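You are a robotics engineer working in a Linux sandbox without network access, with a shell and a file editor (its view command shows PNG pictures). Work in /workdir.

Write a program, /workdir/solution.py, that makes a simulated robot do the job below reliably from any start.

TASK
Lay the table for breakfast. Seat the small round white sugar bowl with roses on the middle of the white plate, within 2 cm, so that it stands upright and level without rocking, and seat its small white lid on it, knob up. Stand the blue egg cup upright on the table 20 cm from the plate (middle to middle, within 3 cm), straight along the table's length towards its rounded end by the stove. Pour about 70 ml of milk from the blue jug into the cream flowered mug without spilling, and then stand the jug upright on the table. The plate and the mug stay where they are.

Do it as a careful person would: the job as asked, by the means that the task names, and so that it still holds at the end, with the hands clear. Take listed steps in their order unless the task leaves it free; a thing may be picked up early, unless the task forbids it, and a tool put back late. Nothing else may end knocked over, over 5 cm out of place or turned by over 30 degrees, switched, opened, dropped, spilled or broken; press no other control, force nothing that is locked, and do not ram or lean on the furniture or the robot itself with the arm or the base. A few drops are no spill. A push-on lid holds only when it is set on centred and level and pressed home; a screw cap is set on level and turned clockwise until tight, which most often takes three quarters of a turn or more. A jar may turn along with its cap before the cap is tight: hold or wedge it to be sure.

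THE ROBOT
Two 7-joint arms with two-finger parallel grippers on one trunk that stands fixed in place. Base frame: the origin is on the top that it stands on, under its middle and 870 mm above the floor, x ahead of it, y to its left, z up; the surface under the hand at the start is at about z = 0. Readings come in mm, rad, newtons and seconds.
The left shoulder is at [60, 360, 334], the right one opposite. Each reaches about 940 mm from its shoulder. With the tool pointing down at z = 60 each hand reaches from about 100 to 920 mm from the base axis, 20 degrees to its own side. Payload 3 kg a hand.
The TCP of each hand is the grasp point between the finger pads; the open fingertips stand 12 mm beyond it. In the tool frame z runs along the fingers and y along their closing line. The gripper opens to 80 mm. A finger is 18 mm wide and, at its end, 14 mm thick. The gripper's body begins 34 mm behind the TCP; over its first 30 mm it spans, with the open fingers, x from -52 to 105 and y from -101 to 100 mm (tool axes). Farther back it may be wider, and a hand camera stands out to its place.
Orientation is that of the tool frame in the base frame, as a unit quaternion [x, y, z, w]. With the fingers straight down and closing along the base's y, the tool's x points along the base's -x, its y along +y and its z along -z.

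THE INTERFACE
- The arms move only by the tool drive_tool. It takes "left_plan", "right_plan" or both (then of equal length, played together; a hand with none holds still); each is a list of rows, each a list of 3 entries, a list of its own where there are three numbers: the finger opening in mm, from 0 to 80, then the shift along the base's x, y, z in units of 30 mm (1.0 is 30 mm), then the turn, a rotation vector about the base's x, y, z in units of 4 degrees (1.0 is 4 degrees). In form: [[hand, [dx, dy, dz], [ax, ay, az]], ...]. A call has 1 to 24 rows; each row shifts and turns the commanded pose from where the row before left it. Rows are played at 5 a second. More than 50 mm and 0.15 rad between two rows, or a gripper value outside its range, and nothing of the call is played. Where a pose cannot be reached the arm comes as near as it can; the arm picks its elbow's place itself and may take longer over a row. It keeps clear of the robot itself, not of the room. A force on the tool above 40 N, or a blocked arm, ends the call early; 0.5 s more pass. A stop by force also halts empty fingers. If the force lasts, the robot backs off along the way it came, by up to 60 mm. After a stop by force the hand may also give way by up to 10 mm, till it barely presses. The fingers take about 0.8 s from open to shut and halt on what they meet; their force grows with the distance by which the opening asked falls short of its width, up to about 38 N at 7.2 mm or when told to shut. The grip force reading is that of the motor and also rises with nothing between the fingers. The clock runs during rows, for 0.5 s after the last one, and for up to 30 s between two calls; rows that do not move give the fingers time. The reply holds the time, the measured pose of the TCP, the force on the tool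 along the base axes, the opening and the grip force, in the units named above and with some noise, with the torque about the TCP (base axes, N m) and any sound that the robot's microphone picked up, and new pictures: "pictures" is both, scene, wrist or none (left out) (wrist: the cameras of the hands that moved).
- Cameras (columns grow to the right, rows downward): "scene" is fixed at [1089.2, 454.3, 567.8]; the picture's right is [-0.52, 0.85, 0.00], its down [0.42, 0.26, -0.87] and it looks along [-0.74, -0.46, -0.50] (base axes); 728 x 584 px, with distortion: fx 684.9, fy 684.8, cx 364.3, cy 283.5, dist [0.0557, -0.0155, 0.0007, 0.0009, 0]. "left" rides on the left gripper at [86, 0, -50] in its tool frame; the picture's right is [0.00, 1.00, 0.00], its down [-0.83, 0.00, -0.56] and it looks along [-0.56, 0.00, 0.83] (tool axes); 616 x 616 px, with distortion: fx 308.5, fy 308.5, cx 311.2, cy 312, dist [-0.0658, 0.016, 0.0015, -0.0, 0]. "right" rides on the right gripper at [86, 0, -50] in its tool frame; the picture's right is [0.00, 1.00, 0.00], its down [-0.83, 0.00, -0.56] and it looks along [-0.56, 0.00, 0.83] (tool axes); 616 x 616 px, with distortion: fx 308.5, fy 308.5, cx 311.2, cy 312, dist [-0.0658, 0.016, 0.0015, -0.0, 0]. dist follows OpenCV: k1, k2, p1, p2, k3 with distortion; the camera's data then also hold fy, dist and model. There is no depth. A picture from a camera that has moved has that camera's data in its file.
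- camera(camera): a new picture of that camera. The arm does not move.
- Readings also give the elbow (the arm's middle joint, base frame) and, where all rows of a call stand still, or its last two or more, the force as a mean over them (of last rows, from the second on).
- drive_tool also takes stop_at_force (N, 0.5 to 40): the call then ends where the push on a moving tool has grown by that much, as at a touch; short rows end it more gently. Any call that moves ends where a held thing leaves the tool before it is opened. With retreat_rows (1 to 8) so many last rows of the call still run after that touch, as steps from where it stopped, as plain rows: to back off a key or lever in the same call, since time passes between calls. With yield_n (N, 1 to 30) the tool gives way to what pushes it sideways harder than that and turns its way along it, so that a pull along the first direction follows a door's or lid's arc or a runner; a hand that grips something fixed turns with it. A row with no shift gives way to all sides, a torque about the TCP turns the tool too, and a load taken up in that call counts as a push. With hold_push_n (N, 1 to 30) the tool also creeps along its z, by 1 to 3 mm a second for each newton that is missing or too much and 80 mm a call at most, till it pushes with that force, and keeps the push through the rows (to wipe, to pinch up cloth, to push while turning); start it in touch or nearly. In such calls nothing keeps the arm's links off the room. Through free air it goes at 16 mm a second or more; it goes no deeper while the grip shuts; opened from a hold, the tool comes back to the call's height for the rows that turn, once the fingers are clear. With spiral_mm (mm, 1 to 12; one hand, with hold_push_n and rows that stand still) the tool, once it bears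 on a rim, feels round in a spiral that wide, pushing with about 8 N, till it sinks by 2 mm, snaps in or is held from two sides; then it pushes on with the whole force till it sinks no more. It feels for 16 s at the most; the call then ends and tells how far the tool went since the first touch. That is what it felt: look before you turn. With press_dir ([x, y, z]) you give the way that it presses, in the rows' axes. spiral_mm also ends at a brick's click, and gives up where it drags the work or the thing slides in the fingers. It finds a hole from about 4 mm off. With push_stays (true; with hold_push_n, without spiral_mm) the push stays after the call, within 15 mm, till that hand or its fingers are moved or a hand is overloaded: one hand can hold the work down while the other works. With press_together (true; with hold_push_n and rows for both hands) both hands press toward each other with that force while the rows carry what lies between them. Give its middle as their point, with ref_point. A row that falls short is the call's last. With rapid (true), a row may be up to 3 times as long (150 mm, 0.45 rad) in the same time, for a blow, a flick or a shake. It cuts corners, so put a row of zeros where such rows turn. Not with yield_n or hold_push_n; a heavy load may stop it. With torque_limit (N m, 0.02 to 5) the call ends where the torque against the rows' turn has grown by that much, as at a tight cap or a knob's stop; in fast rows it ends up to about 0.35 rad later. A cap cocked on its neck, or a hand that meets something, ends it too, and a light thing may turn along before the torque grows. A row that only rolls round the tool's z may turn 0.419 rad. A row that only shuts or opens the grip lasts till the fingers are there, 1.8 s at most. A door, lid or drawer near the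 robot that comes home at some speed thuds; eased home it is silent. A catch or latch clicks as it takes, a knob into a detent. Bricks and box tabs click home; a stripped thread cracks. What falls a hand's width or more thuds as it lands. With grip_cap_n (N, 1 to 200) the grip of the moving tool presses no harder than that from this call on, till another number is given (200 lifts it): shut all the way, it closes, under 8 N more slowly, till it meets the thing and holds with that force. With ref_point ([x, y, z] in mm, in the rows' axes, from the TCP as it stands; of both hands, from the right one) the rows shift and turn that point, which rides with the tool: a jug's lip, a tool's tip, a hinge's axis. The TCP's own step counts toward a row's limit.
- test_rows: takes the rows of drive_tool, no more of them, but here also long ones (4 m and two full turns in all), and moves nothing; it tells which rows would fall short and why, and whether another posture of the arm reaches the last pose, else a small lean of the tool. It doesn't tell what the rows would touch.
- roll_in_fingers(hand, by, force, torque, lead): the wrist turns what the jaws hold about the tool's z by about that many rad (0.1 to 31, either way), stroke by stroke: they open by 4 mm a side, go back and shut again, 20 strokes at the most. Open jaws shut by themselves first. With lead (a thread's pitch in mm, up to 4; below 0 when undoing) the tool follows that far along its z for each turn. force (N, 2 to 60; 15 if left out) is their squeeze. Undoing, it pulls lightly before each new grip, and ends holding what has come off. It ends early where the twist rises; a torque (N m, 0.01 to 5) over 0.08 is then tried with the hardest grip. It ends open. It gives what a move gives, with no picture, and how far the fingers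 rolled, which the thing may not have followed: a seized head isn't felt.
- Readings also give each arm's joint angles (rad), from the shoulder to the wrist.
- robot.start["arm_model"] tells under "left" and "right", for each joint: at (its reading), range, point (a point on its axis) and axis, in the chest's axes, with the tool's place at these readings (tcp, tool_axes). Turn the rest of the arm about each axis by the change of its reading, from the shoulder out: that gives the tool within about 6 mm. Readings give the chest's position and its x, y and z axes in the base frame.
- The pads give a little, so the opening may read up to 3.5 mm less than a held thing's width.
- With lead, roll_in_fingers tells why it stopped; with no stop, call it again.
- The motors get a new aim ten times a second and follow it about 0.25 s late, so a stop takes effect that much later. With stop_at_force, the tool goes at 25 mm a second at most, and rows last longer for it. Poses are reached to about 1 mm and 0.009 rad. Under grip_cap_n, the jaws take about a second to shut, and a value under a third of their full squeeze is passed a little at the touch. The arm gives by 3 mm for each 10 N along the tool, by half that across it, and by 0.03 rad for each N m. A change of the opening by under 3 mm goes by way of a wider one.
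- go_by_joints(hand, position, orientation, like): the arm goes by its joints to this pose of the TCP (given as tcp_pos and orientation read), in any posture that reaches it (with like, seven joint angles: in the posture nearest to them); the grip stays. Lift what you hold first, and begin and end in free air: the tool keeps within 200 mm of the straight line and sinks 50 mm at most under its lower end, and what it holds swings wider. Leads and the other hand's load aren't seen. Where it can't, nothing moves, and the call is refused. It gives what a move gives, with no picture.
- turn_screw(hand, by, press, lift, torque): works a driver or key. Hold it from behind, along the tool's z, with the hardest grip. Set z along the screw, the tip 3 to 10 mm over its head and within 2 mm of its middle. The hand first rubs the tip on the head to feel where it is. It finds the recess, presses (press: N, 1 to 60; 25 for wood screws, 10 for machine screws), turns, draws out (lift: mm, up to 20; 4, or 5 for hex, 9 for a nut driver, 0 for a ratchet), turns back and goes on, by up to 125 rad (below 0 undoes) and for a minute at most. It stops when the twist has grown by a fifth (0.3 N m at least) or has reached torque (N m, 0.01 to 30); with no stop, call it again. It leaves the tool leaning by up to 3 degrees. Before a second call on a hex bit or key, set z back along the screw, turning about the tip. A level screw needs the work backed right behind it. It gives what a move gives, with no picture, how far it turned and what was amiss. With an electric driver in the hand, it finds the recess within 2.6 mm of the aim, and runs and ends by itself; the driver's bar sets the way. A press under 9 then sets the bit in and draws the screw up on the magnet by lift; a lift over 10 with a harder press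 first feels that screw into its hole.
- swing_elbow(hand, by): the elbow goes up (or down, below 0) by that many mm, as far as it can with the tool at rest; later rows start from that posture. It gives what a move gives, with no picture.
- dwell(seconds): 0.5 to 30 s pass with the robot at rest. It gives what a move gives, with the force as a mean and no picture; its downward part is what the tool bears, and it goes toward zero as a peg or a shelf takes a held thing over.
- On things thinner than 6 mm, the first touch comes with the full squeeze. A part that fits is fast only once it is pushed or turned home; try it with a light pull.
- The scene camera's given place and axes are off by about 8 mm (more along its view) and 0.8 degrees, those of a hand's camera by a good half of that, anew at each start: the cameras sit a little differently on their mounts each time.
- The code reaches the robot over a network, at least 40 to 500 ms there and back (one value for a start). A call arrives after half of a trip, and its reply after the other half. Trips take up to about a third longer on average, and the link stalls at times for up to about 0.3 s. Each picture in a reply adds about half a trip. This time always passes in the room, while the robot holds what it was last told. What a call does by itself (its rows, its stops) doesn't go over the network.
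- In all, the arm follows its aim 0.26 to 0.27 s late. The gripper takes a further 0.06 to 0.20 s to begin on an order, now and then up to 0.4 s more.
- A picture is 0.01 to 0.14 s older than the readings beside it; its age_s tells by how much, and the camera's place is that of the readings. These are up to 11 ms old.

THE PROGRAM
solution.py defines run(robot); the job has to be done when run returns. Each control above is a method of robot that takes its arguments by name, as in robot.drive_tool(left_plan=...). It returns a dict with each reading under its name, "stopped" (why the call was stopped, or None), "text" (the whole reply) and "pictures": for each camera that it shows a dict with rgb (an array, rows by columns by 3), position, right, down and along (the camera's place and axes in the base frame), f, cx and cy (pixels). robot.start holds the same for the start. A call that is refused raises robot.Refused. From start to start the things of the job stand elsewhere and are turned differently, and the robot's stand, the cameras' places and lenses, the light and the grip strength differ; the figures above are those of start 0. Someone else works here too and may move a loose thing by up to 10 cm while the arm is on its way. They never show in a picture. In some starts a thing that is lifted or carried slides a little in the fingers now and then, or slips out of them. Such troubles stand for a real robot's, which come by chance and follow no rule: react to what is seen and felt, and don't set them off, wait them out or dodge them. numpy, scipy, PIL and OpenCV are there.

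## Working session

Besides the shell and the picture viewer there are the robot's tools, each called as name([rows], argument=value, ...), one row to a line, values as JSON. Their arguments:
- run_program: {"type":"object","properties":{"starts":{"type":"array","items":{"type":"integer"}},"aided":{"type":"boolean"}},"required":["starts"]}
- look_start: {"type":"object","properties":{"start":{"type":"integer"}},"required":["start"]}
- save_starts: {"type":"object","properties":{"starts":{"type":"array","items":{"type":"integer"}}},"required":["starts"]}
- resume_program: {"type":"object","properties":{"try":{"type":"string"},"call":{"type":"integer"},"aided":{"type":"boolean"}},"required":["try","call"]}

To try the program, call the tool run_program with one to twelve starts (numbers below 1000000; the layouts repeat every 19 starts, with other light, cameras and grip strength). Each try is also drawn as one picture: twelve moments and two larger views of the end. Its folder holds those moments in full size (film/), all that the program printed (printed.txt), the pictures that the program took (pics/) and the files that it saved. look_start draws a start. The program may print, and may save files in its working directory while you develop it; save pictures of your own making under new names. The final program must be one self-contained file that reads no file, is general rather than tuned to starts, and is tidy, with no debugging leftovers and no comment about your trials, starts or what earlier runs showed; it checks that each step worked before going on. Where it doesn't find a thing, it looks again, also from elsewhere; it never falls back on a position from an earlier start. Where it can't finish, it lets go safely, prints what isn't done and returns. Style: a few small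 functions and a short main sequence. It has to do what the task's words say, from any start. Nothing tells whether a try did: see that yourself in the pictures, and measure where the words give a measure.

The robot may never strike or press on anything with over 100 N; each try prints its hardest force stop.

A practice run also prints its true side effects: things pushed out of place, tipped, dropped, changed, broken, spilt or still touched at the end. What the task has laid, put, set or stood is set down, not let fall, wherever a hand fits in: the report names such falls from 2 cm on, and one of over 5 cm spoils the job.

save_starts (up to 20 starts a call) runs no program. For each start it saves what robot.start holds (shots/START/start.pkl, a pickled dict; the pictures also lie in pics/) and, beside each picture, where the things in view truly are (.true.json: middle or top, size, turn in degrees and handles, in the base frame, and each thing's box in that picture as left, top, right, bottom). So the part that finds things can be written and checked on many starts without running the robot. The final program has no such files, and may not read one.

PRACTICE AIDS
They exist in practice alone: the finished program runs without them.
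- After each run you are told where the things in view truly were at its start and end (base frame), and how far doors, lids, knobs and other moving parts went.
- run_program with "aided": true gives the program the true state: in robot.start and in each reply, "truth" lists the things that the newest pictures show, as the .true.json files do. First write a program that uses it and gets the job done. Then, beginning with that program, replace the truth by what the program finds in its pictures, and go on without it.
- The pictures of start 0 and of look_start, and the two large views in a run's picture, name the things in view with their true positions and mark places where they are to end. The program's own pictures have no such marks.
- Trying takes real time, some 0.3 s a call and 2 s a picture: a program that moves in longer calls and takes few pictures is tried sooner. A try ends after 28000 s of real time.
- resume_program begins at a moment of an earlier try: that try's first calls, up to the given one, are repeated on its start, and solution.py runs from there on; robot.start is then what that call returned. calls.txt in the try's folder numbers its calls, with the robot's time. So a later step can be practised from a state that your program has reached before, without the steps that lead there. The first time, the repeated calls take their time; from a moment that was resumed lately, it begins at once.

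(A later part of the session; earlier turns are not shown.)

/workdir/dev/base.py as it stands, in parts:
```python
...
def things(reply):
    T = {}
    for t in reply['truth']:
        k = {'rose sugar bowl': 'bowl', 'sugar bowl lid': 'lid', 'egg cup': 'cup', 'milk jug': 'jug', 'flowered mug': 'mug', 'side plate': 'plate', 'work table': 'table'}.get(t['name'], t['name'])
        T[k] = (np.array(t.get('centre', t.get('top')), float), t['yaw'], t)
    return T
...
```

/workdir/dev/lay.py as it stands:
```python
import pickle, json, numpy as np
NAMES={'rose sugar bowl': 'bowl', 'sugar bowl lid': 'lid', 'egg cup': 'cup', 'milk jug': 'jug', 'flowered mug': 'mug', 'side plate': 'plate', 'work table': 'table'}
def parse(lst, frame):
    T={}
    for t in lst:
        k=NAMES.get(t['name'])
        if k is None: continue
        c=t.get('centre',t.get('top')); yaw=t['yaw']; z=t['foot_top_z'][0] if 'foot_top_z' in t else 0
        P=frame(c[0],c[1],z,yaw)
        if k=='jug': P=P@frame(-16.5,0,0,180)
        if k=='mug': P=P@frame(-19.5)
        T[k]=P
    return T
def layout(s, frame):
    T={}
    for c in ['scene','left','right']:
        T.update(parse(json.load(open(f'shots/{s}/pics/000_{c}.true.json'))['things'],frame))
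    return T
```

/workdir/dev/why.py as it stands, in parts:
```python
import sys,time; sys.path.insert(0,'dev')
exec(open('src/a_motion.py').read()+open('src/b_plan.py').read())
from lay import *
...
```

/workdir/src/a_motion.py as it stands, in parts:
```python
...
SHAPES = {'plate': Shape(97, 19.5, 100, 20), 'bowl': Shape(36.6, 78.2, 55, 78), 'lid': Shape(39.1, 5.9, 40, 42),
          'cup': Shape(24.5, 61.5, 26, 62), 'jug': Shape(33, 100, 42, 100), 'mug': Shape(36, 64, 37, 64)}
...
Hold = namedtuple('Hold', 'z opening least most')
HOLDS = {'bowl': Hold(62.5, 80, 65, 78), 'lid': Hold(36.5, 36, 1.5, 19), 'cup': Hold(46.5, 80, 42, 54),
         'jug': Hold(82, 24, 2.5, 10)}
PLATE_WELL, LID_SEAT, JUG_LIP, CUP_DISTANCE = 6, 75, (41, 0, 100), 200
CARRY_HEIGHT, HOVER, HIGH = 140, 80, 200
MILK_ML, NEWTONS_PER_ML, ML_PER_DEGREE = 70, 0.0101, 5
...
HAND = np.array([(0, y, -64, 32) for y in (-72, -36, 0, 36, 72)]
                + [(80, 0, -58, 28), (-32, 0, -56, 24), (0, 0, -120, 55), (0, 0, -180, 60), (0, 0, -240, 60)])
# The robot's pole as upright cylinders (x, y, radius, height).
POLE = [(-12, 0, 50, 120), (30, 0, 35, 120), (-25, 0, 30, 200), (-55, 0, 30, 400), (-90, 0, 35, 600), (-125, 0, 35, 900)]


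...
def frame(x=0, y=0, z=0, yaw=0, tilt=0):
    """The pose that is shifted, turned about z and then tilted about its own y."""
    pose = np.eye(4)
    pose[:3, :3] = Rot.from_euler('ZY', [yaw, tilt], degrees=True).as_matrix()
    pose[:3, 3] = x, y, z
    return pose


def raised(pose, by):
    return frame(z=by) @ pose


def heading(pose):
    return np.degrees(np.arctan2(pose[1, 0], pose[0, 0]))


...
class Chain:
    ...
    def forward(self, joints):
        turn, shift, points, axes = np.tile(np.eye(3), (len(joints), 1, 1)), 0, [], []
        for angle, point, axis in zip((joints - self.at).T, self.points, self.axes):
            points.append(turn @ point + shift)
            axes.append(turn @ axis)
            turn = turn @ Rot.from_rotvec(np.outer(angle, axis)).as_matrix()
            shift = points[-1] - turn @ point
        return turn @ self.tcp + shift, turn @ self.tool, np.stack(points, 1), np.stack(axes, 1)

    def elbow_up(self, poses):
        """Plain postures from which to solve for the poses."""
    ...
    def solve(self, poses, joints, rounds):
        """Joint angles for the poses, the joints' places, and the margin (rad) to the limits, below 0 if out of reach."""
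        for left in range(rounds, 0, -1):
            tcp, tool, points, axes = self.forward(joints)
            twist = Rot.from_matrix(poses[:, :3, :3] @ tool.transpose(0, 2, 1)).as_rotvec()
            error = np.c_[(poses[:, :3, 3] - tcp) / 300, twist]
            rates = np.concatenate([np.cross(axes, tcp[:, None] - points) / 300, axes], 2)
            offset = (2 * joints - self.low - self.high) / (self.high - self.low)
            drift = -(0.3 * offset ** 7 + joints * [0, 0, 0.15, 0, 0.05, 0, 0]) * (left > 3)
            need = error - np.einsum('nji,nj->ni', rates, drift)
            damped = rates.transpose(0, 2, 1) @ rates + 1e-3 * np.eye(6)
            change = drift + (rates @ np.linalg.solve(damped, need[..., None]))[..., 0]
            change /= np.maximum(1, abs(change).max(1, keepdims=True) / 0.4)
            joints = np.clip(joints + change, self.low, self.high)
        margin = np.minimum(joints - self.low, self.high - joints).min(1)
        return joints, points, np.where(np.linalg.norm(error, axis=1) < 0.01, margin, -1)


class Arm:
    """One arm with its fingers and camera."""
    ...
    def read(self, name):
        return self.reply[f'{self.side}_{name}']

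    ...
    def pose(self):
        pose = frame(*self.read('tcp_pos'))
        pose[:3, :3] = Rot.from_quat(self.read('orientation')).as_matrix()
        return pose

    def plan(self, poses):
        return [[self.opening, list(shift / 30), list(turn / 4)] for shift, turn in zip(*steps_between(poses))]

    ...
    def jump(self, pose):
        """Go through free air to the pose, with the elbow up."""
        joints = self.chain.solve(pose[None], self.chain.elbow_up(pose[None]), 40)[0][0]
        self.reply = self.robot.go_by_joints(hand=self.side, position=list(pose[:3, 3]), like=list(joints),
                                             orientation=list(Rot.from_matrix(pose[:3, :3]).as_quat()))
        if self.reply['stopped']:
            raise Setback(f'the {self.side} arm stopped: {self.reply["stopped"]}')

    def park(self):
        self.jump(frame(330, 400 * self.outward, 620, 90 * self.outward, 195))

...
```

```bash
cd /workdir && python - <<'E'
import re
s=open('src/a_motion.py').read()
s=s.replace("""# The robot's pole as upright cylinders (x, y, radius, height).
POLE = [(-12, 0, 50, 120), (30, 0, 35, 120), (-25, 0, 30, 200), (-55, 0, 30, 400), (-90, 0, 35, 600), (-125, 0, 35, 900)]
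""","""# The pole between the arms as upright cylinders (x, y, radius, bottom, top).
POLE = [(-12, 0, 50, 0, 125), (30, 0, 32, 80, 120)] + [(-0.18 * z, 0, 26, z - 40, z + 40) for z in range(160, 800, 80)]
""")
s=s.replace("""        turn, shift, points, axes = np.tile(np.eye(3), (len(joints), 1, 1)), 0, [], []
        for angle, point, axis in zip((joints - self.at).T, self.points, self.axes):
            points.append(turn @ point + shift)
            axes.append(turn @ axis)
            turn = turn @ Rot.from_rotvec(np.outer(angle, axis)).as_matrix()
""","""        turn, shift, points, axes = np.tile(np.eye(3), (len(joints), 1, 1)), 0, [], []
        for angle, point, axis in zip((joints - self.at).T[..., None, None], self.points, self.axes):
            points.append(turn @ point + shift)
            axes.append(turn @ axis)
            cross = np.cross(np.eye(3), axis)
            turn = turn @ (np.eye(3) + np.sin(angle) * cross + (1 - np.cos(angle)) * (cross @ cross))
""")
s=s.replace("""            twist = Rot.from_matrix(poses[:, :3, :3] @ tool.transpose(0, 2, 1)).as_rotvec()
""","""            twist = np.cross(tool, poses[:, :3, :3], axis=1).sum(2) / 2
""")
open('src/a_motion.py','w').write(s)
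E
cat > src/b_plan.py <<'E'
def grasps(name, pouring):
    """The ways to hold a thing, as tool poses in its own frame, each with a cost."""
    leans = (0, 15, -15, 25, -25, 33, -33)
    if name == 'bowl':  # across the neck, clear of the handles
        ways = [(0, 0, half + off, lean, abs(off) / 200) for half, off, lean in product((0, 180), (0, 25, -25, 50, -50), leans)]
    elif name != 'jug':
        ways = [(0, 0, spin, lean, 0) for spin, lean in product(range(0, 360, 30), leans)]
    elif pouring:  # by the wall beside the handle, with the hand leaning back from the mug
        ways = [(29, 140 * side, -130 * side + flip, -20 if flip else 20, flip / 600) for side, flip in product((1, -1), (0, 180))]
    else:
        ways = [(29, bearing, bearing + side, lean, 0)
                for bearing, side, lean in product((140, -140, 110, -110, 80, -80), (90, -90), (0, 20, -20))]
    return [(frame(yaw=bearing) @ frame(radius, 0, HOLDS[name].z, spin - bearing, 180 + lean) @ frame(z=-3.5),
             cost + (lean / 55) ** 2) for radius, bearing, spin, lean, cost in ways]


def carry(start, place, height, turn, bend):
    """A thing's poses from over where it stands to a height over a place, turning and bending away from the robot."""
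    shares = np.linspace(0, 1, 5)
    points = np.linspace([*start[:2, 3], CARRY_HEIGHT], [*place[:2], height], len(shares))
    points[:, 0] += bend * np.sin(np.pi * shares)
    return [frame(*point, heading(start) + turn * share) for point, share in zip(points, shares)]


def put_route(start, goal, turn, bend):
    way = carry(start, goal, max(CARRY_HEIGHT, goal[2] + HOVER), turn, bend)
    return way + [frame(*goal, heading(way[-1]))]


def pouring_pose(mug, yaw, tilt):
    """The jug's pose at a tilt, with its lip just before the mug's middle and lower the more it tilts."""
    height = np.interp(tilt, [0, 15, 30, 50], [CARRY_HEIGHT + 100, 190, 135, 94])
    return frame(*mug[:2], height, yaw) @ frame(-8, tilt=tilt) @ frame(*np.negative(JUG_LIP))


def pour_route(start, mug, turn, bend):
    tilts = [pouring_pose(mug, heading(start) + turn, tilt) for tilt in (0, 15, 30, 50, 65, 80)]
    return carry(start, tilts[0][:3, 3], CARRY_HEIGHT, turn, bend) + tilts[1:]


def cylinders(things):
    """The room that the things take up, as upright cylinders (x, y, radius, bottom, top)."""
    bodies = [(*pose[:2, 3], SHAPES[name].radius, 0, pose[2, 3] + SHAPES[name].height) for name, pose in things.items()]
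    handles = [(*(things[name] @ (x, 0, 0, 1))[:2], 22, 0, top)
               for name, x, top in (('jug', -54, 93), ('mug', 54, 60)) if name in things]
    return bodies + handles


def gap(centres, radii, obstacles):
    """For each set of balls, the least distance to the upright cylinders."""
    x, y, radius, bottom, top = np.transpose(obstacles)
    beside = np.hypot(centres[..., :1] - x, centres[..., 1:2] - y) - radius
    off = np.maximum(centres[..., 2:] - top, bottom - centres[..., 2:])
    return (np.hypot(np.maximum(beside, 0), np.maximum(off, 0)).min(2) - radii).min(1)


def ease(arm, paths, opening, things, wall):
    """How easily the arm follows each path of tool poses: 1 with room to spare, 0 or less if it cannot."""
    fingers = [(0, side * (opening / 2 + out), z, 12) for side in (1, -1) for out, z in ((5, 0), (16, -22))]
    balls = np.r_[HAND, fingers]
    x, y, z = arm.chain.shoulder
    body = POLE + [(x, -y, 70, 0, 750), (x, -y * 0.8, 60, z - 60, z + 60), (x - 70, -y, 80, 0, 120), (x - 70, y, 80, 0, 120)]
    score, alive, joints = np.ones(len(paths)), np.arange(len(paths)), arm.chain.elbow_up(paths[:, 0])
    for index in range(paths.shape[1]):
        poses = paths[alive, index]
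        joints, points, margin = arm.chain.solve(poses, joints, 8 if index else 20)
        hand = balls[:, :3] @ poses[:, :3, :3].transpose(0, 2, 1) + poses[:, None, :3, 3]
        centres = np.concatenate([hand, np.linspace(points[:, 3], points[:, 5], 5, axis=1)], 1)
        radii = np.r_[balls[:, 3], [62] * 5]
        room = np.min([gap(centres, radii, cylinders(things)), (centres[..., 2] + 5 - radii).min(1),
                       (wall[2] - centres[..., :2] @ wall[:2] - radii).min(1)], axis=0)
        near_self = np.min([gap(centres, radii, body), gap(hand, balls[:, 3], [(x, y, 70, 0, z)]),
                            np.hypot(points[:, 5, 0] - x, points[:, 5, 1] - y) - 175], axis=0)
        score[alive] = np.min([score[alive], (margin + 0.02) / 0.2, room / 25, (near_self + 10) / 45], axis=0)
        alive, joints = alive[score[alive] > 0], joints[score[alive] > 0]
    return score


Plan = namedtuple('Plan', 'score arm grasp turn bend goal')


def tool_path(start, route, grasp):
    """The tool's poses: down to the thing from on high, then along the thing's route."""
    return np.array([raised(start, HIGH), raised(start, HOVER), start, *route]) @ grasp


def plans(arms, name, goals, things, wall, pouring=False):
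    """For each arm and grasp the easiest way to take a thing to one of the goals, the best first."""
    start, others = things[name], {other: pose for other, pose in things.items() if other != name}
    route = pour_route if pouring else put_route
    ways = list(product(range(-180, 181, 15 if pouring else 45), (0, 130), goals))
    routes = np.array([tool_path(start, route(start, goal, turn, bend), np.eye(4)) for turn, bend, goal in ways])
    holds, found = grasps(name, pouring), []
    for arm in arms:
        paths = np.concatenate([routes @ grasp for grasp, _ in holds])
        scores = ease(arm, paths, HOLDS[name].opening, others, wall).reshape(len(holds), len(ways))
        scores = np.where(scores > 0, scores - [abs(turn) / 1500 + bend / 2000 for turn, bend, _ in ways], -np.inf)
        found += [Plan(row.max() - cost, arm, grasp, *ways[row.argmax()])
                  for row, (grasp, cost) in zip(scores, holds) if np.isfinite(row.max())]
    return sorted(found, key=lambda plan: -plan.score)


E
cat > dev/plan_test.py <<'E'
import sys,time; sys.path.insert(0,'dev')
exec(open('src/a_motion.py').read()+open('src/b_plan.py').read())
from lay import *
class R: pass
TAB={11:110,16:-40}
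def desc(P):
    z=P.grasp[:3,2]; return f"{P.arm.side[0]} lean{np.degrees(np.arccos(-z[2])):.0f} t{P.turn} b{P.bend} {P.score:.2f}"
for s in eval(sys.argv[1]):
    r=R(); r.start=pickle.load(open(f'shots/{s}/start.pkl','rb'))
    arms=[Arm(r,'left'),Arm(r,'right')]
    T=layout(s,frame); tab=T.pop('table',None); ty=tab[1,3] if tab is not None else TAB[s]
    sg=1 if s in (6,8,15) else -1
    wall=np.array([0,-sg,-sg*ty+600+150])
    out=[]; t0=time.time()
    p=T['plate'][:3,3]
    for name,goal,pour in [('bowl',[p[0],p[1],6],0),('lid',[p[0],p[1],81],0),('cup',[p[0],p[1]+sg*200,0],0),('jug',T['mug'][:3,3],1)]:
        P=plans(arms,name,[goal],T,wall,bool(pour))
        out.append(f"{name} "+(desc(P[0])+f' ({len(P)})' if P else 'NONE'))
        if pour and (not P or P[0].score<.4):
            P=plans(arms,name,[[450,y,0] for y in (-300,0,300)],T,wall); out.append('relay '+(desc(P[0])+f' ({len(P)})' if P else 'NONE'))
        if not pour: T[name]=frame(*goal)
    print(s,' | '.join(out),round(time.time()-t0,1))
E
python dev/plan_test.py "range(19)"
```

```text
0 bowl r lean15 t0 b130 0.81 (35) | lid l lean0 t0 b0 1.00 (104) | cup l lean0 t0 b0 1.00 (142) | jug NONE | relay r lean0 t0 b0 1.00 (56) 17.8
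1 bowl l lean15 t0 b0 0.93 (54) | lid r lean0 t0 b0 1.00 (71) | cup l lean0 t0 b0 1.00 (146) | jug r lean20 t45 b0 0.81 (2) 11.8
2 bowl r lean33 t135 b0 0.33 (23) | lid r lean33 t0 b0 0.42 (36) | cup r lean15 t0 b0 0.93 (70) | jug l lean20 t45 b0 0.35 (4) | relay l lean0 t0 b0 0.80 (22) 12.7
3 bowl l lean0 t0 b0 0.75 (57) | lid l lean0 t0 b0 1.00 (126) | cup l lean0 t0 b0 1.00 (120) | jug r lean20 t0 b0 0.87 (6) 13.1
4 bowl r lean0 t0 b0 1.00 (76) | lid r lean0 t0 b0 1.00 (118) | cup r lean0 t0 b0 1.00 (139) | jug l lean20 t0 b0 -0.03 (2) | relay l lean20 t-90 b130 0.52 (9) 17.7
5 bowl r lean15 t0 b0 0.93 (107) | lid r lean0 t0 b0 1.00 (139) | cup l lean0 t0 b0 1.00 (128) | jug l lean20 t0 b0 0.53 (2) 14.4
6 bowl r lean15 t-45 b0 0.69 (30) | lid r lean0 t0 b0 1.00 (114) | cup l lean0 t0 b0 1.00 (84) | jug NONE | relay r lean0 t0 b0 1.00 (46) 17.1
7 bowl l lean0 t0 b0 1.00 (62) | lid r lean15 t0 b130 0.86 (62) | cup l lean15 t0 b0 0.93 (73) | jug r lean20 t0 b0 0.87 (7) 10.7
8 bowl l lean0 t0 b0 1.00 (65) | lid l lean0 t0 b0 1.00 (107) | cup l lean0 t0 b0 1.00 (131) | jug r lean20 t75 b0 0.35 (3) | relay l lean20 t0 b0 0.87 (17) 15.3
9 bowl r lean33 t0 b130 0.58 (23) | lid r lean33 t0 b0 0.62 (37) | cup r lean15 t0 b130 0.86 (65) | jug l lean20 t0 b0 0.87 (7) 11.1
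10 bowl l lean25 t0 b0 0.25 (11) | lid l lean0 t0 b0 1.00 (111) | cup l lean0 t0 b0 1.00 (156) | jug l lean20 t0 b0 0.87 (4) 12.9
11 bowl r lean0 t0 b0 1.00 (102) | lid r lean0 t0 b0 1.00 (128) | cup r lean0 t0 b0 1.00 (151) | jug l lean20 t-45 b0 0.84 (4) 15.9
12 bowl r lean0 t0 b130 0.94 (57) | lid r lean0 t0 b0 1.00 (88) | cup l lean0 t0 b0 1.00 (117) | jug NONE | relay r lean0 t0 b0 1.00 (13) 15.9
13 bowl r lean25 t-90 b0 0.61 (57) | lid r lean0 t0 b0 1.00 (106) | cup l lean0 t0 b0 1.00 (139) | jug l lean20 t-15 b0 0.77 (4) 14.9
14 bowl l lean0 t0 b0 1.00 (70) | lid l lean0 t0 b0 1.00 (106) | cup l lean15 t0 b0 0.93 (93) | jug NONE | relay NONE 15.0
15 bowl l lean0 t0 b0 1.00 (57) | lid r lean0 t0 b0 1.00 (97) | cup r lean0 t0 b0 1.00 (109) | jug r lean20 t120 b0 0.79 (3) 12.4
16 bowl r lean15 t0 b130 0.86 (54) | lid r lean15 t0 b130 0.82 (54) | cup l lean0 t0 b0 1.00 (100) | jug r lean20 t-15 b0 0.58 (4) 11.5
17 bowl l lean0 t0 b0 0.36 (24) | lid r lean0 t0 b0 0.95 (140) | cup l lean0 t0 b0 1.00 (108) | jug l lean20 t0 b0 0.10 (2) | relay r lean20 t0 b0 0.85 (10) 15.8
18 bowl l lean0 t0 b0 1.00 (81) | lid r lean0 t0 b0 1.00 (101) | cup l lean0 t0 b0 1.00 (137) | jug l lean20 t-60 b0 0.83 (3) 13.4
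```

```bash
cd /workdir && cat > dev/e5.py <<'E'
import pickle
def run(robot):
    L,R=Arm(robot,'left'),Arm(robot,'right')
    R.park(); L.park()
    start=frame(29,227,0,47)
    ways=[(29,b,b+s,l,82) for b,s,l in product((140,-140,100,-100),(90,-90),(0,20,-20))]
    ways+=[(0,0,h+o,l,82) for h,o,l in product((0,180),(0,30,-30),(0,20,-20,33,-33))]
    for arm in (R,L):
        for radius,bearing,spin,lean,z in ways:
            G=frame(yaw=bearing) @ frame(radius, 0, z, spin - bearing, 180 + lean) @ frame(z=-3.5)
            P=[raised(start,h)@G for h in (140,70,0)]
            q,_,m=arm.chain.solve(P[0][None], arm.chain.elbow_up(P[0][None]), 40)
            if m[0]<0: continue
            try: arm.jump(P[0])
            except Exception as e: print(arm.side,radius,bearing,spin,lean,'REFUSED',str(e)[:100]); continue
            j=np.array(arm.read('joint angles'))
            r=robot.test_rows(**{arm.side+'_plan':arm.plan([arm.pose,*P[1:]])})
            print(arm.side,radius,bearing,spin,lean,'dq',round(abs(j-q[0]).max(),2),np.round(j,1),r['text'][:110].replace('hand would fall short','').replace('the arm would meet the robot','meet'))
        arm.park()
E
cat src/a_motion.py dev/e5.py > solution.py
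```

```text
(no output)
```

run_program(starts=[14], aided=true)

```text
start 14: the program ran to its end; ended at 33 s after 59 calls; force stops 0; side effects: none; picture: runs/018_start14/film.png
truly, at the start (base frame, mm): rose sugar bowl middle [339.0, -373.0, 39.0], turned -150.0 degrees; side plate top [177.0, -27.0, 6.0], turned 180.0 degrees; sugar bowl lid middle [286.0, -237.0, 21.0], turned 154.0 degrees; egg cup middle [391.0, -74.0, 31.0], turned 111.0 degrees; work table top [200.0, -40.0, 0.0], turned 180.0 degrees; milk jug middle [18.0, 215.0, 50.0], turned -133.0 degrees; flowered mug middle [393.0, 184.0, 32.0], turned -48.0 degrees
truly, at the end (base frame, mm): rose sugar bowl middle [339.0, -373.0, 39.0], turned -150.0 degrees; side plate top [177.0, -27.0, 6.0], turned 180.0 degrees; sugar bowl lid middle [286.0, -237.0, 21.0], turned 154.0 degrees; egg cup middle [391.0, -74.0, 31.0], turned 111.0 degrees; work table top [200.0, -40.0, 0.0], turned 180.0 degrees; milk jug middle [18.0, 215.0, 50.0], turned -133.0 degrees; flowered mug middle [393.0, 184.0, 32.0], turned -48.0 degrees
t found no way there; nothing moved
right 29 100 10 0 REFUSED it found no way there; nothing moved
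right 29 100 10 20 REFUSED it found no way there; nothing moved
right 29 100 10 -20 REFUSED it found no way there; nothing moved
right 29 -100 -10 0 REFUSED it found no way there; nothing moved
right 29 -100 -10 20 REFUSED it found no way there; nothing moved
right 29 -100 -10 -20 REFUSED it found no way there; nothing moved
right 29 -100 -190 0 REFUSED it found no way there; nothing moved
right 29 -100 -190 20 REFUSED it found no way there; nothing moved
right 29 -100 -190 -20 REFUSED it found no way there; nothing moved
right 0 0 0 0 REFUSED it found no way there; nothing moved
right 0 0 0 20 REFUSED it found no way there; nothing moved
right 0 0 0 -20 REFUSED it found no way there; nothing moved
right 0 0 0 33 REFUSED it found no way there; nothing moved
right 0 0 0 -33 REFUSED it found no way there; nothing moved
right 0 0 30 0 REFUSED it found no way there; nothing moved
right 0 0 30 20 REFUSED it found no way there; nothing moved
right 0 0 30 -20 REFUSED it found no way there; nothing moved
right 0 0 30 33 REFUSED it found no way there; nothing moved
right 0 0 30 -33 dq 0.08 [ 1.6  0.1 -0.   2.4 -0.9  0.1  1.1] every row is in reach
right 0 0 -30 0 REFUSED it found no way there; nothing moved
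right 0 0 -30 20 REFUSED it found no way there; nothing moved
right 0 0 -30 -20 REFUSED it found no way there; nothing moved
right 0 0 -30 33 REFUSED it found no way there; nothing moved
right 0 0 -30 -33 REFUSED it found no way there; nothing moved
right 0 0 180 0 REFUSED it found no way there; nothing moved
right 0 0 180 20 REFUSED it found no way there; nothing moved
right 0 0 180 -20 REFUSED it found no way there; nothing moved
right 0 0 180 33 REFUSED it found no way there; nothing moved
right 0 0 180 -33 REFUSED it found no way there; nothing moved
right 0 0 210 0 REFUSED it found no way there; nothing moved
right 0 0 210 20 REFUSED it found no way there; nothing moved
right 0 0 210 -20 REFUSED it found no way there; nothing moved
right 0 0 210 33 REFUSED it found no way there; nothing moved
right 0 0 210 -33 REFUSED it found no way there; nothing moved
right 0 0 150 0 REFUSED it found no way there; nothing moved
right 0 0 150 20 REFUSED it found no way there; nothing moved
right 0 0 150 -20 REFUSED it found no way there; nothing moved
right 0 0 150 33 REFUSED it found no way there; nothing moved
right 0 0 150 -33 REFUSED it found no way there; nothing moved
```

```bash
cd /workdir && grep -v REFUSED runs/018_start14/printed.txt; grep -c REFUSED runs/018_start14/printed.txt; grep left runs/018_start14/printed.txt | head -20
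```

```text
right 0 0 30 -33 dq 0.08 [ 1.6  0.1 -0.   2.4 -0.9  0.1  1.1] every row is in reach
53
```

View /workdir/runs/018_start14/film.png

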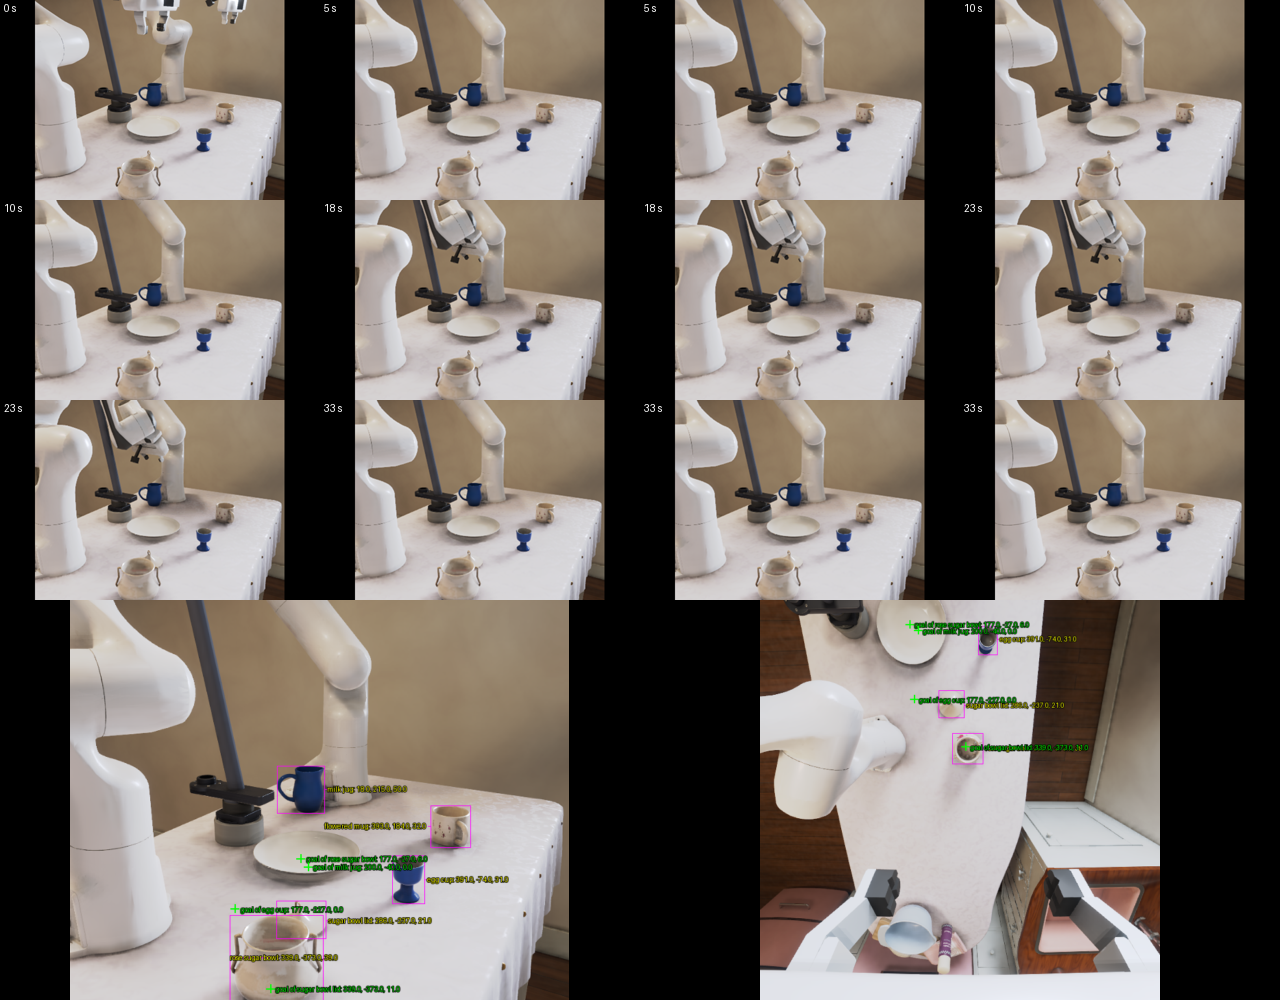

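```bash
cd /workdir
python - <<'E'
s=open('src/a_motion.py').read()
s=s.replace("""         'jug': Hold(82, 24, 2.5, 10)}""","""         'jug': Hold(84, 80, 55, 70), 'jug wall': Hold(82, 24, 2.5, 10)}""")
open('src/a_motion.py','w').write(s)
s=open('src/b_plan.py').read()
a=s.index('def grasps'); b=s.index('def carry')
s=s[:a]+'''def grasps(hold):
    """The ways to take a hold, as tool poses in the thing's frame, each with a cost."""
    if hold == 'jug wall':  # beside the handle, with the hand leaning back from the mug
        ways = [(29, 140 * side, 90 * side + flip, -20 if flip else 20, flip / 600) for side, flip in product((1, -1), (0, 180))]
    else:  # from two sides, clear of any handles
        offs = {'bowl': (0, 25, -25, 50, -50), 'jug': (0, 30, -30)}.get(hold, range(0, 180, 30))
        ways = [(0, 0, half + off, lean, abs(off) / 200 * (hold in ('bowl', 'jug')))
                for half, off, lean in product((0, 180), offs, (0, 15, -15, 25, -25, 33, -33))]
    return [(frame(yaw=bearing) @ frame(radius, 0, HOLDS[hold].z, spin, 180 + lean) @ frame(z=-3.5), cost + (lean / 55) ** 2)
            for radius, bearing, spin, lean, cost in ways]


'''+s[b:]
a=s.index('def tool_path')
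s=s[:a]+'''def backed(pose, by):
    """The tool's pose drawn back along the fingers."""
    return pose @ frame(z=-by)


def tool_path(route, grasp):
    """The tool's poses: in to the thing from afar, along the thing's route, and out again."""
    held = route @ grasp
    return np.concatenate([backed(held[..., :1, :, :], FAR), held], axis=-3)


def plans(arms, name, goals, things, wall, pouring=False):
    """For each arm and grasp the easiest way to take a thing to one of the goals, the best first."""
    start, others = things[name], {other: pose for other, pose in things.items() if other != name}
    route, hold = (pour_route, 'jug wall') if pouring else (put_route, name)
    ways = list(product(range(-180, 181, 15 if pouring else 45), (0, 130), goals))
    routes = np.array([[start, *route(start, goal, turn, bend)] for turn, bend, goal in ways])
    holds, found = grasps(hold), []
    for arm in arms:
        paths = np.concatenate([tool_path(routes, grasp) for grasp, _ in holds])
        scores = ease(arm, paths, HOLDS[hold].opening, others, wall).reshape(len(holds), len(ways))
        scores = np.where(scores > 0, scores - [abs(turn) / 1500 + bend / 2000 for turn, bend, _ in ways], -np.inf)
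        found += [Plan(row.max() - cost, arm, grasp, *ways[row.argmax()])
                  for row, (grasp, cost) in zip(scores, holds) if np.isfinite(row.max())]
    return sorted(found, key=lambda plan: -plan.score)


'''
s=s.replace("""    """+'"""'+"""How easily""","""    """+'"""'+"""How easily""").replace("8 if index else 20","10 if index else 20")
open('src/b_plan.py','w').write(s)
s=open('src/a_motion.py').read()
s=s.replace("CARRY_HEIGHT, HOVER, HIGH = 140, 80, 200","CARRY_HEIGHT, HOVER, FAR = 140, 80, 190")
open('src/a_motion.py','w').write(s)
E
python dev/plan_test.py "[0,4,6,12,14,17,10,2]"
```

```text
0 bowl r lean15 t0 b130 0.83 (43) | lid l lean0 t0 b0 1.00 (96) | cup l lean0 t0 b0 1.00 (130) | jug l lean20 t0 b0 0.12 (1) | relay r lean0 t0 b0 1.00 (65) 18.7
4 bowl r lean0 t0 b0 1.00 (70) | lid r lean0 t0 b0 1.00 (115) | cup r lean0 t0 b0 1.00 (126) | jug l lean20 t0 b0 -0.03 (2) | relay l lean33 t-180 b130 0.30 (14) 17.0
6 bowl r lean15 t0 b0 0.61 (28) | lid r lean0 t0 b0 1.00 (102) | cup l lean0 t0 b0 1.00 (81) | jug NONE | relay r lean0 t0 b0 1.00 (55) 16.9
12 bowl r lean0 t0 b130 0.94 (58) | lid r lean0 t0 b0 1.00 (90) | cup l lean0 t0 b0 1.00 (110) | jug NONE | relay r lean15 t0 b0 0.93 (25) 16.1
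14 bowl l lean0 t0 b0 1.00 (65) | lid l lean0 t0 b0 1.00 (92) | cup l lean15 t0 b0 0.93 (92) | jug NONE | relay NONE 13.5
17 bowl l lean0 t0 b0 0.36 (9) | lid r lean0 t0 b0 1.00 (133) | cup l lean0 t0 b0 1.00 (108) | jug l lean20 t0 b0 0.11 (2) | relay r lean25 t0 b0 0.64 (16) 14.9
10 bowl l lean33 t0 b0 0.28 (17) | lid l lean0 t0 b0 1.00 (98) | cup l lean0 t0 b0 1.00 (146) | jug l lean20 t0 b0 0.87 (4) 11.3
2 bowl r lean33 t135 b0 0.37 (23) | lid r lean33 t0 b0 0.42 (33) | cup r lean15 t0 b0 0.93 (71) | jug l lean20 t45 b0 0.35 (2) | relay l lean0 t45 b0 0.44 (17) 10.8
```

```bash
cd /workdir && cat > dev/why.py <<'E'
import sys,time; sys.path.insert(0,'dev')
exec(open('src/a_motion.py').read()+open('src/b_plan.py').read())
from lay import *
class R: pass
s=14
r=R(); r.start=pickle.load(open(f'shots/{s}/start.pkl','rb'))
arm=Arm(r,'right'); T=layout(s,frame); T.pop('table'); start=T.pop('jug')
x, y, z = arm.chain.shoulder
balls = np.r_[HAND]
for spin,lean in [(30,-33),(0,-33),(210,33),(30,-25)]:
  G=frame(0,0,84,spin,180+lean)@frame(z=-3.5)
  for bend in (130,):
    path=tool_path(np.array([start,*put_route(start,[450,0,0],0,bend)]),G)
    joints=arm.chain.elbow_up(path[:1]); print(spin,lean)
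    for P in path:
        poses=P[None]
        joints, points, margin = arm.chain.solve(poses, joints, 20)
        hand = balls[:, :3] @ poses[:, :3, :3].transpose(0, 2, 1) + poses[:, None, :3, 3]
        fore=np.linspace(points[:, 3], points[:, 5], 5, axis=1)
        print(np.round(P[:3,3]),np.round(joints[0],1),np.round(margin,2),'pole',np.round([gap(hand,balls[:,3],POLE)[0],gap(fore,62,POLE)[0]]),'base',[round(gap(hand,balls[:,3],[b])[0]) for b in [(x, -y, 70, 0, 750), (x, -y * 0.8, 60, z - 60, z + 60), (x - 70, -y, 80, 0, 120)]],np.round(points[0,5]))
E
python dev/why.py
```

```text
30 -33
[  6. 124. 246.] [ 1.4 -0.2  0.2  2.7 -0.9  0.1  1.1] [0.38] pole [-37.  35.] base [152, 92, 223] [ 51. -33. 400.]
[ 29. 225.  87.] [ 1.2  0.5  0.4  2.1 -1.9  0.2  1.9] [0.15] pole [21. 77.] base [48, 53, 47] [ 90. 122. 277.]
[ 29. 225. 227.] [ 1.5  0.1  0.1  2.3 -0.9  0.1  1.1] [0.69] pole [35. 55.] base [48, -10, 146] [ 73.  65. 379.]
[226. 168. 227.] [ 0.6  0.1  0.7  2.5  0.  -0.  -0.1] [0.49] pole [164. 142.] base [125, 71, 211] [173. -10. 353.]
[369. 112. 227.] [-0.   0.2  1.1  2.5  0.6  0.1 -0.9] [0.58] pole [261. 231.] base [251, 210, 328] [265. -24. 372.]
[436.  55. 227.] [ 0.4  0.1  0.4  2.4  1.   0.3 -1.4] [0.64] pole [307. 266.] base [338, 298, 408] [324. -48. 392.]
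[450.  -2. 227.] [ 0.7  0.   0.1  2.5  1.1  0.3 -1.5] [0.56] pole [317. 280.] base [389, 346, 454] [338. -93. 400.]
[450.  -2.  87.] [ 0.7  0.4  0.1  2.3  1.7  0.3 -2.2] [0.72] pole [279. 287.] base [389, 369, 427] [367. -52. 290.]
0 -33
[-43. 150. 246.] [ 1.8 -0.   0.1  2.4 -0.9  0.6  1.7] [0.33] pole [-15. -58.] base [143, 92, 194] [-48.  18. 428.]
[ 28. 226.  87.] [ 2.   0.5 -0.3  2.2 -1.2  0.3  2. ] [0.08] pole [44.  2.] base [47, 53, 11] [ 30. 111. 280.]
[ 28. 226. 227.] [ 1.8  0.2 -0.1  2.3 -0.9  0.5  1.6] [0.46] pole [45. 11.] base [47, -10, 133] [ 18.  86. 403.]
[225. 169. 227.] [ 1.3  0.1 -0.1  2.4 -1.   0.2  1.4] [0.62] pole [133. 164.] base [88, 38, 188] [201.  17. 391.]
[368. 112. 227.] [ 1.   0.1 -0.1  2.4 -0.8  0.   0.9] [0.59] pole [239. 251.] base [221, 185, 305] [309. -51. 370.]
[435.  55. 227.] [ 0.8  0.1  0.   2.5 -0.2 -0.   0.2] [0.51] pole [298. 271.] base [308, 273, 384] [321. -91. 354.]
[449.  -1. 227.] [ 0.7  0.   0.2  2.6  0.7 -0.  -0.7] [0.46] pole [318. 255.] base [358, 318, 427] [292. -88. 363.]
[449.  -1.  87.] [ 1.3  0.5 -0.4  2.2  2.3  0.1 -2.1] [0.56] pole [280. 205.] base [358, 343, 399] [343.  -4. 286.]
210 33
[  6. 124. 246.] [ 1.4 -0.2  0.2  2.7 -0.9  0.1 -2. ] [0.38] pole [-37.  35.] base [108, 49, 222] [ 52. -33. 400.]
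[ 29. 225.  87.] [ 1.4  0.5  0.1  2.1 -1.9  0.1 -1.1] [0.72] pole [21. 70.] base [5, 53, 39] [ 88. 128. 281.]
[ 29. 225. 227.] [ 1.5  0.1  0.   2.3 -0.9  0.1 -2.1] [0.69] pole [35. 54.] base [5, -28, 146] [ 72.  65. 378.]
[226. 168. 227.] [ 0.4  0.1  0.8  2.5 -0.2 -0.  -3.1] [0.49] pole [181. 159.] base [125, 71, 211] [191. -15. 353.]
[369. 112. 227.] [-0.4  0.4  1.2  2.5 -0.7  0.1 -3.1] [0.55] pole [261. 300.] base [251, 210, 328] [331. -71. 353.]
[436.  55. 227.] [-0.7  0.6  1.3  2.4 -0.8  0.2 -3.2] [0.47] pole [307. 359.] base [338, 298, 408] [ 391. -126.  353.]
[450.  -2. 227.] [-0.9  0.7  1.5  2.5 -1.   0.3 -3.2] [0.45] pole [317. 386.] base [389, 346, 454] [ 403. -182.  353.]
[450.  -2.  87.] [-0.1  0.6  0.5  2.4 -1.2 -0.2 -3. ] [0.36] pole [279. 352.] base [389, 369, 427] [ 423. -186.  213.]
30 -25
[ 11. 147. 259.] [ 1.6 -0.1  0.1  2.6 -0.4  0.3  0.7] [0.46] pole [ 3. 15.] base [119, 60, 216] [ 31. -11. 418.]
[ 29. 226.  87.] [ 1.8  0.5 -0.3  2.3 -0.7 -0.   1. ] [0.53] pole [53. 31.] base [39, 28, 40] [ 70.  81. 254.]
[ 29. 226. 227.] [ 1.6  0.1  0.   2.3 -0.4  0.3  0.6] [0.7] pole [63. 34.] base [39, -19, 147] [ 47.  67. 385.]
[226. 169. 227.] [ 1.3  0.1  0.   2.5  0.2  0.2 -0.2] [0.56] pole [174. 142.] base [119, 65, 210] [171.  12. 378.]
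[369. 112. 227.] [ 1.   0.1  0.   2.4  0.5  0.3 -0.8] [0.64] pole [268. 225.] base [246, 206, 326] [276. -13. 389.]
[436.  55. 227.] [ 0.8  0.1  0.   2.4  0.6  0.4 -1. ] [0.65] pole [312. 266.] base [333, 294, 406] [333. -52. 396.]
[450.  -1. 227.] [ 0.8  0.  -0.   2.5  0.7  0.4 -1.2] [0.57] pole [321. 283.] base [384, 342, 451] [344. -97. 401.]
[450.  -1.  87.] [ 0.7  0.4  0.2  2.3  1.3  0.2 -1.8] [0.69] pole [281. 273.] base [384, 363, 423] [350. -50. 283.]
```

```bash
cd /workdir && python - <<'E'
s=open('src/b_plan.py').read()
a=s.index('def backed'); b=s.index('def plans')
s=s[:a]+'''def over(poses):
    """Where the tool starts and ends a reach for a thing: drawn back along the fingers, then above all things."""
    poses = poses @ frame(z=-HOVER)
    poses[..., 2, 3] = np.maximum(poses[..., 2, 3], CLEAR_HEIGHT)
    return poses


'''+s[b:]
s=s.replace("""        paths = np.concatenate([tool_path(routes, grasp) for grasp, _ in holds])
        scores = ease(arm, paths, HOLDS""","""        scores = ease(arm, paths, HOLDS""")
s=s.replace("""    holds, found = grasps(hold), []
""","""    holds, found = grasps(hold), []
    paths = np.concatenate([routes @ grasp for grasp, _ in holds])
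    paths = np.concatenate([over(paths[:, :1]), paths], axis=1)
""")
s=s.replace("(x, -y * 0.8, 60, z - 60, z + 60)","(x + 33, -y * 0.82, 60, z - 60, z + 60)")
open('src/b_plan.py','w').write(s)
s=open('src/a_motion.py').read()
s=s.replace("CARRY_HEIGHT, HOVER, FAR = 140, 80, 190","CARRY_HEIGHT, CLEAR_HEIGHT, HOVER = 140, 210, 75")
open('src/a_motion.py','w').write(s)
E
python dev/plan_test.py "[0,4,6,12,14,17,10,2]"
```

```text
0 bowl r lean15 t0 b130 0.83 (43) | lid l lean0 t0 b0 1.00 (103) | cup l lean0 t0 b0 1.00 (144) | jug l lean20 t0 b0 0.11 (1) | relay r lean0 t0 b0 1.00 (67) 13.7
4 bowl r lean0 t45 b0 0.97 (73) | lid r lean0 t0 b0 1.00 (120) | cup r lean0 t0 b0 1.00 (137) | jug l lean20 t0 b0 -0.03 (2) | relay l lean33 t-180 b130 0.30 (14) 12.1
6 bowl l lean33 t0 b0 0.26 (26) | lid r lean0 t0 b0 1.00 (104) | cup l lean0 t0 b0 1.00 (84) | jug NONE | relay r lean0 t0 b0 1.00 (55) 9.9
12 bowl r lean0 t0 b130 0.94 (57) | lid r lean0 t0 b0 1.00 (90) | cup l lean0 t0 b0 1.00 (118) | jug NONE | relay r lean15 t0 b0 0.93 (24) 10.8
14 bowl l lean0 t0 b0 1.00 (70) | lid l lean0 t0 b0 1.00 (102) | cup l lean33 t0 b0 0.60 (83) | jug r lean20 t-45 b130 -0.16 (3) | relay r lean25 t0 b0 0.02 (7) 11.3
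17 bowl l lean0 t0 b0 0.36 (29) | lid r lean0 t0 b0 1.00 (137) | cup l lean15 t0 b0 0.93 (111) | jug l lean20 t0 b0 0.11 (2) | relay l lean33 t0 b0 0.43 (14) 10.6
10 bowl l lean33 t0 b0 0.19 (13) | lid l lean0 t0 b0 1.00 (108) | cup l lean0 t0 b0 1.00 (156) | jug l lean20 t0 b0 0.87 (4) 7.0
2 bowl r lean33 t135 b0 0.37 (24) | lid r lean33 t0 b0 0.42 (37) | cup r lean15 t0 b0 0.93 (69) | jug l lean20 t-60 b0 0.36 (2) | relay l lean0 t45 b0 0.53 (25) 9.0
```

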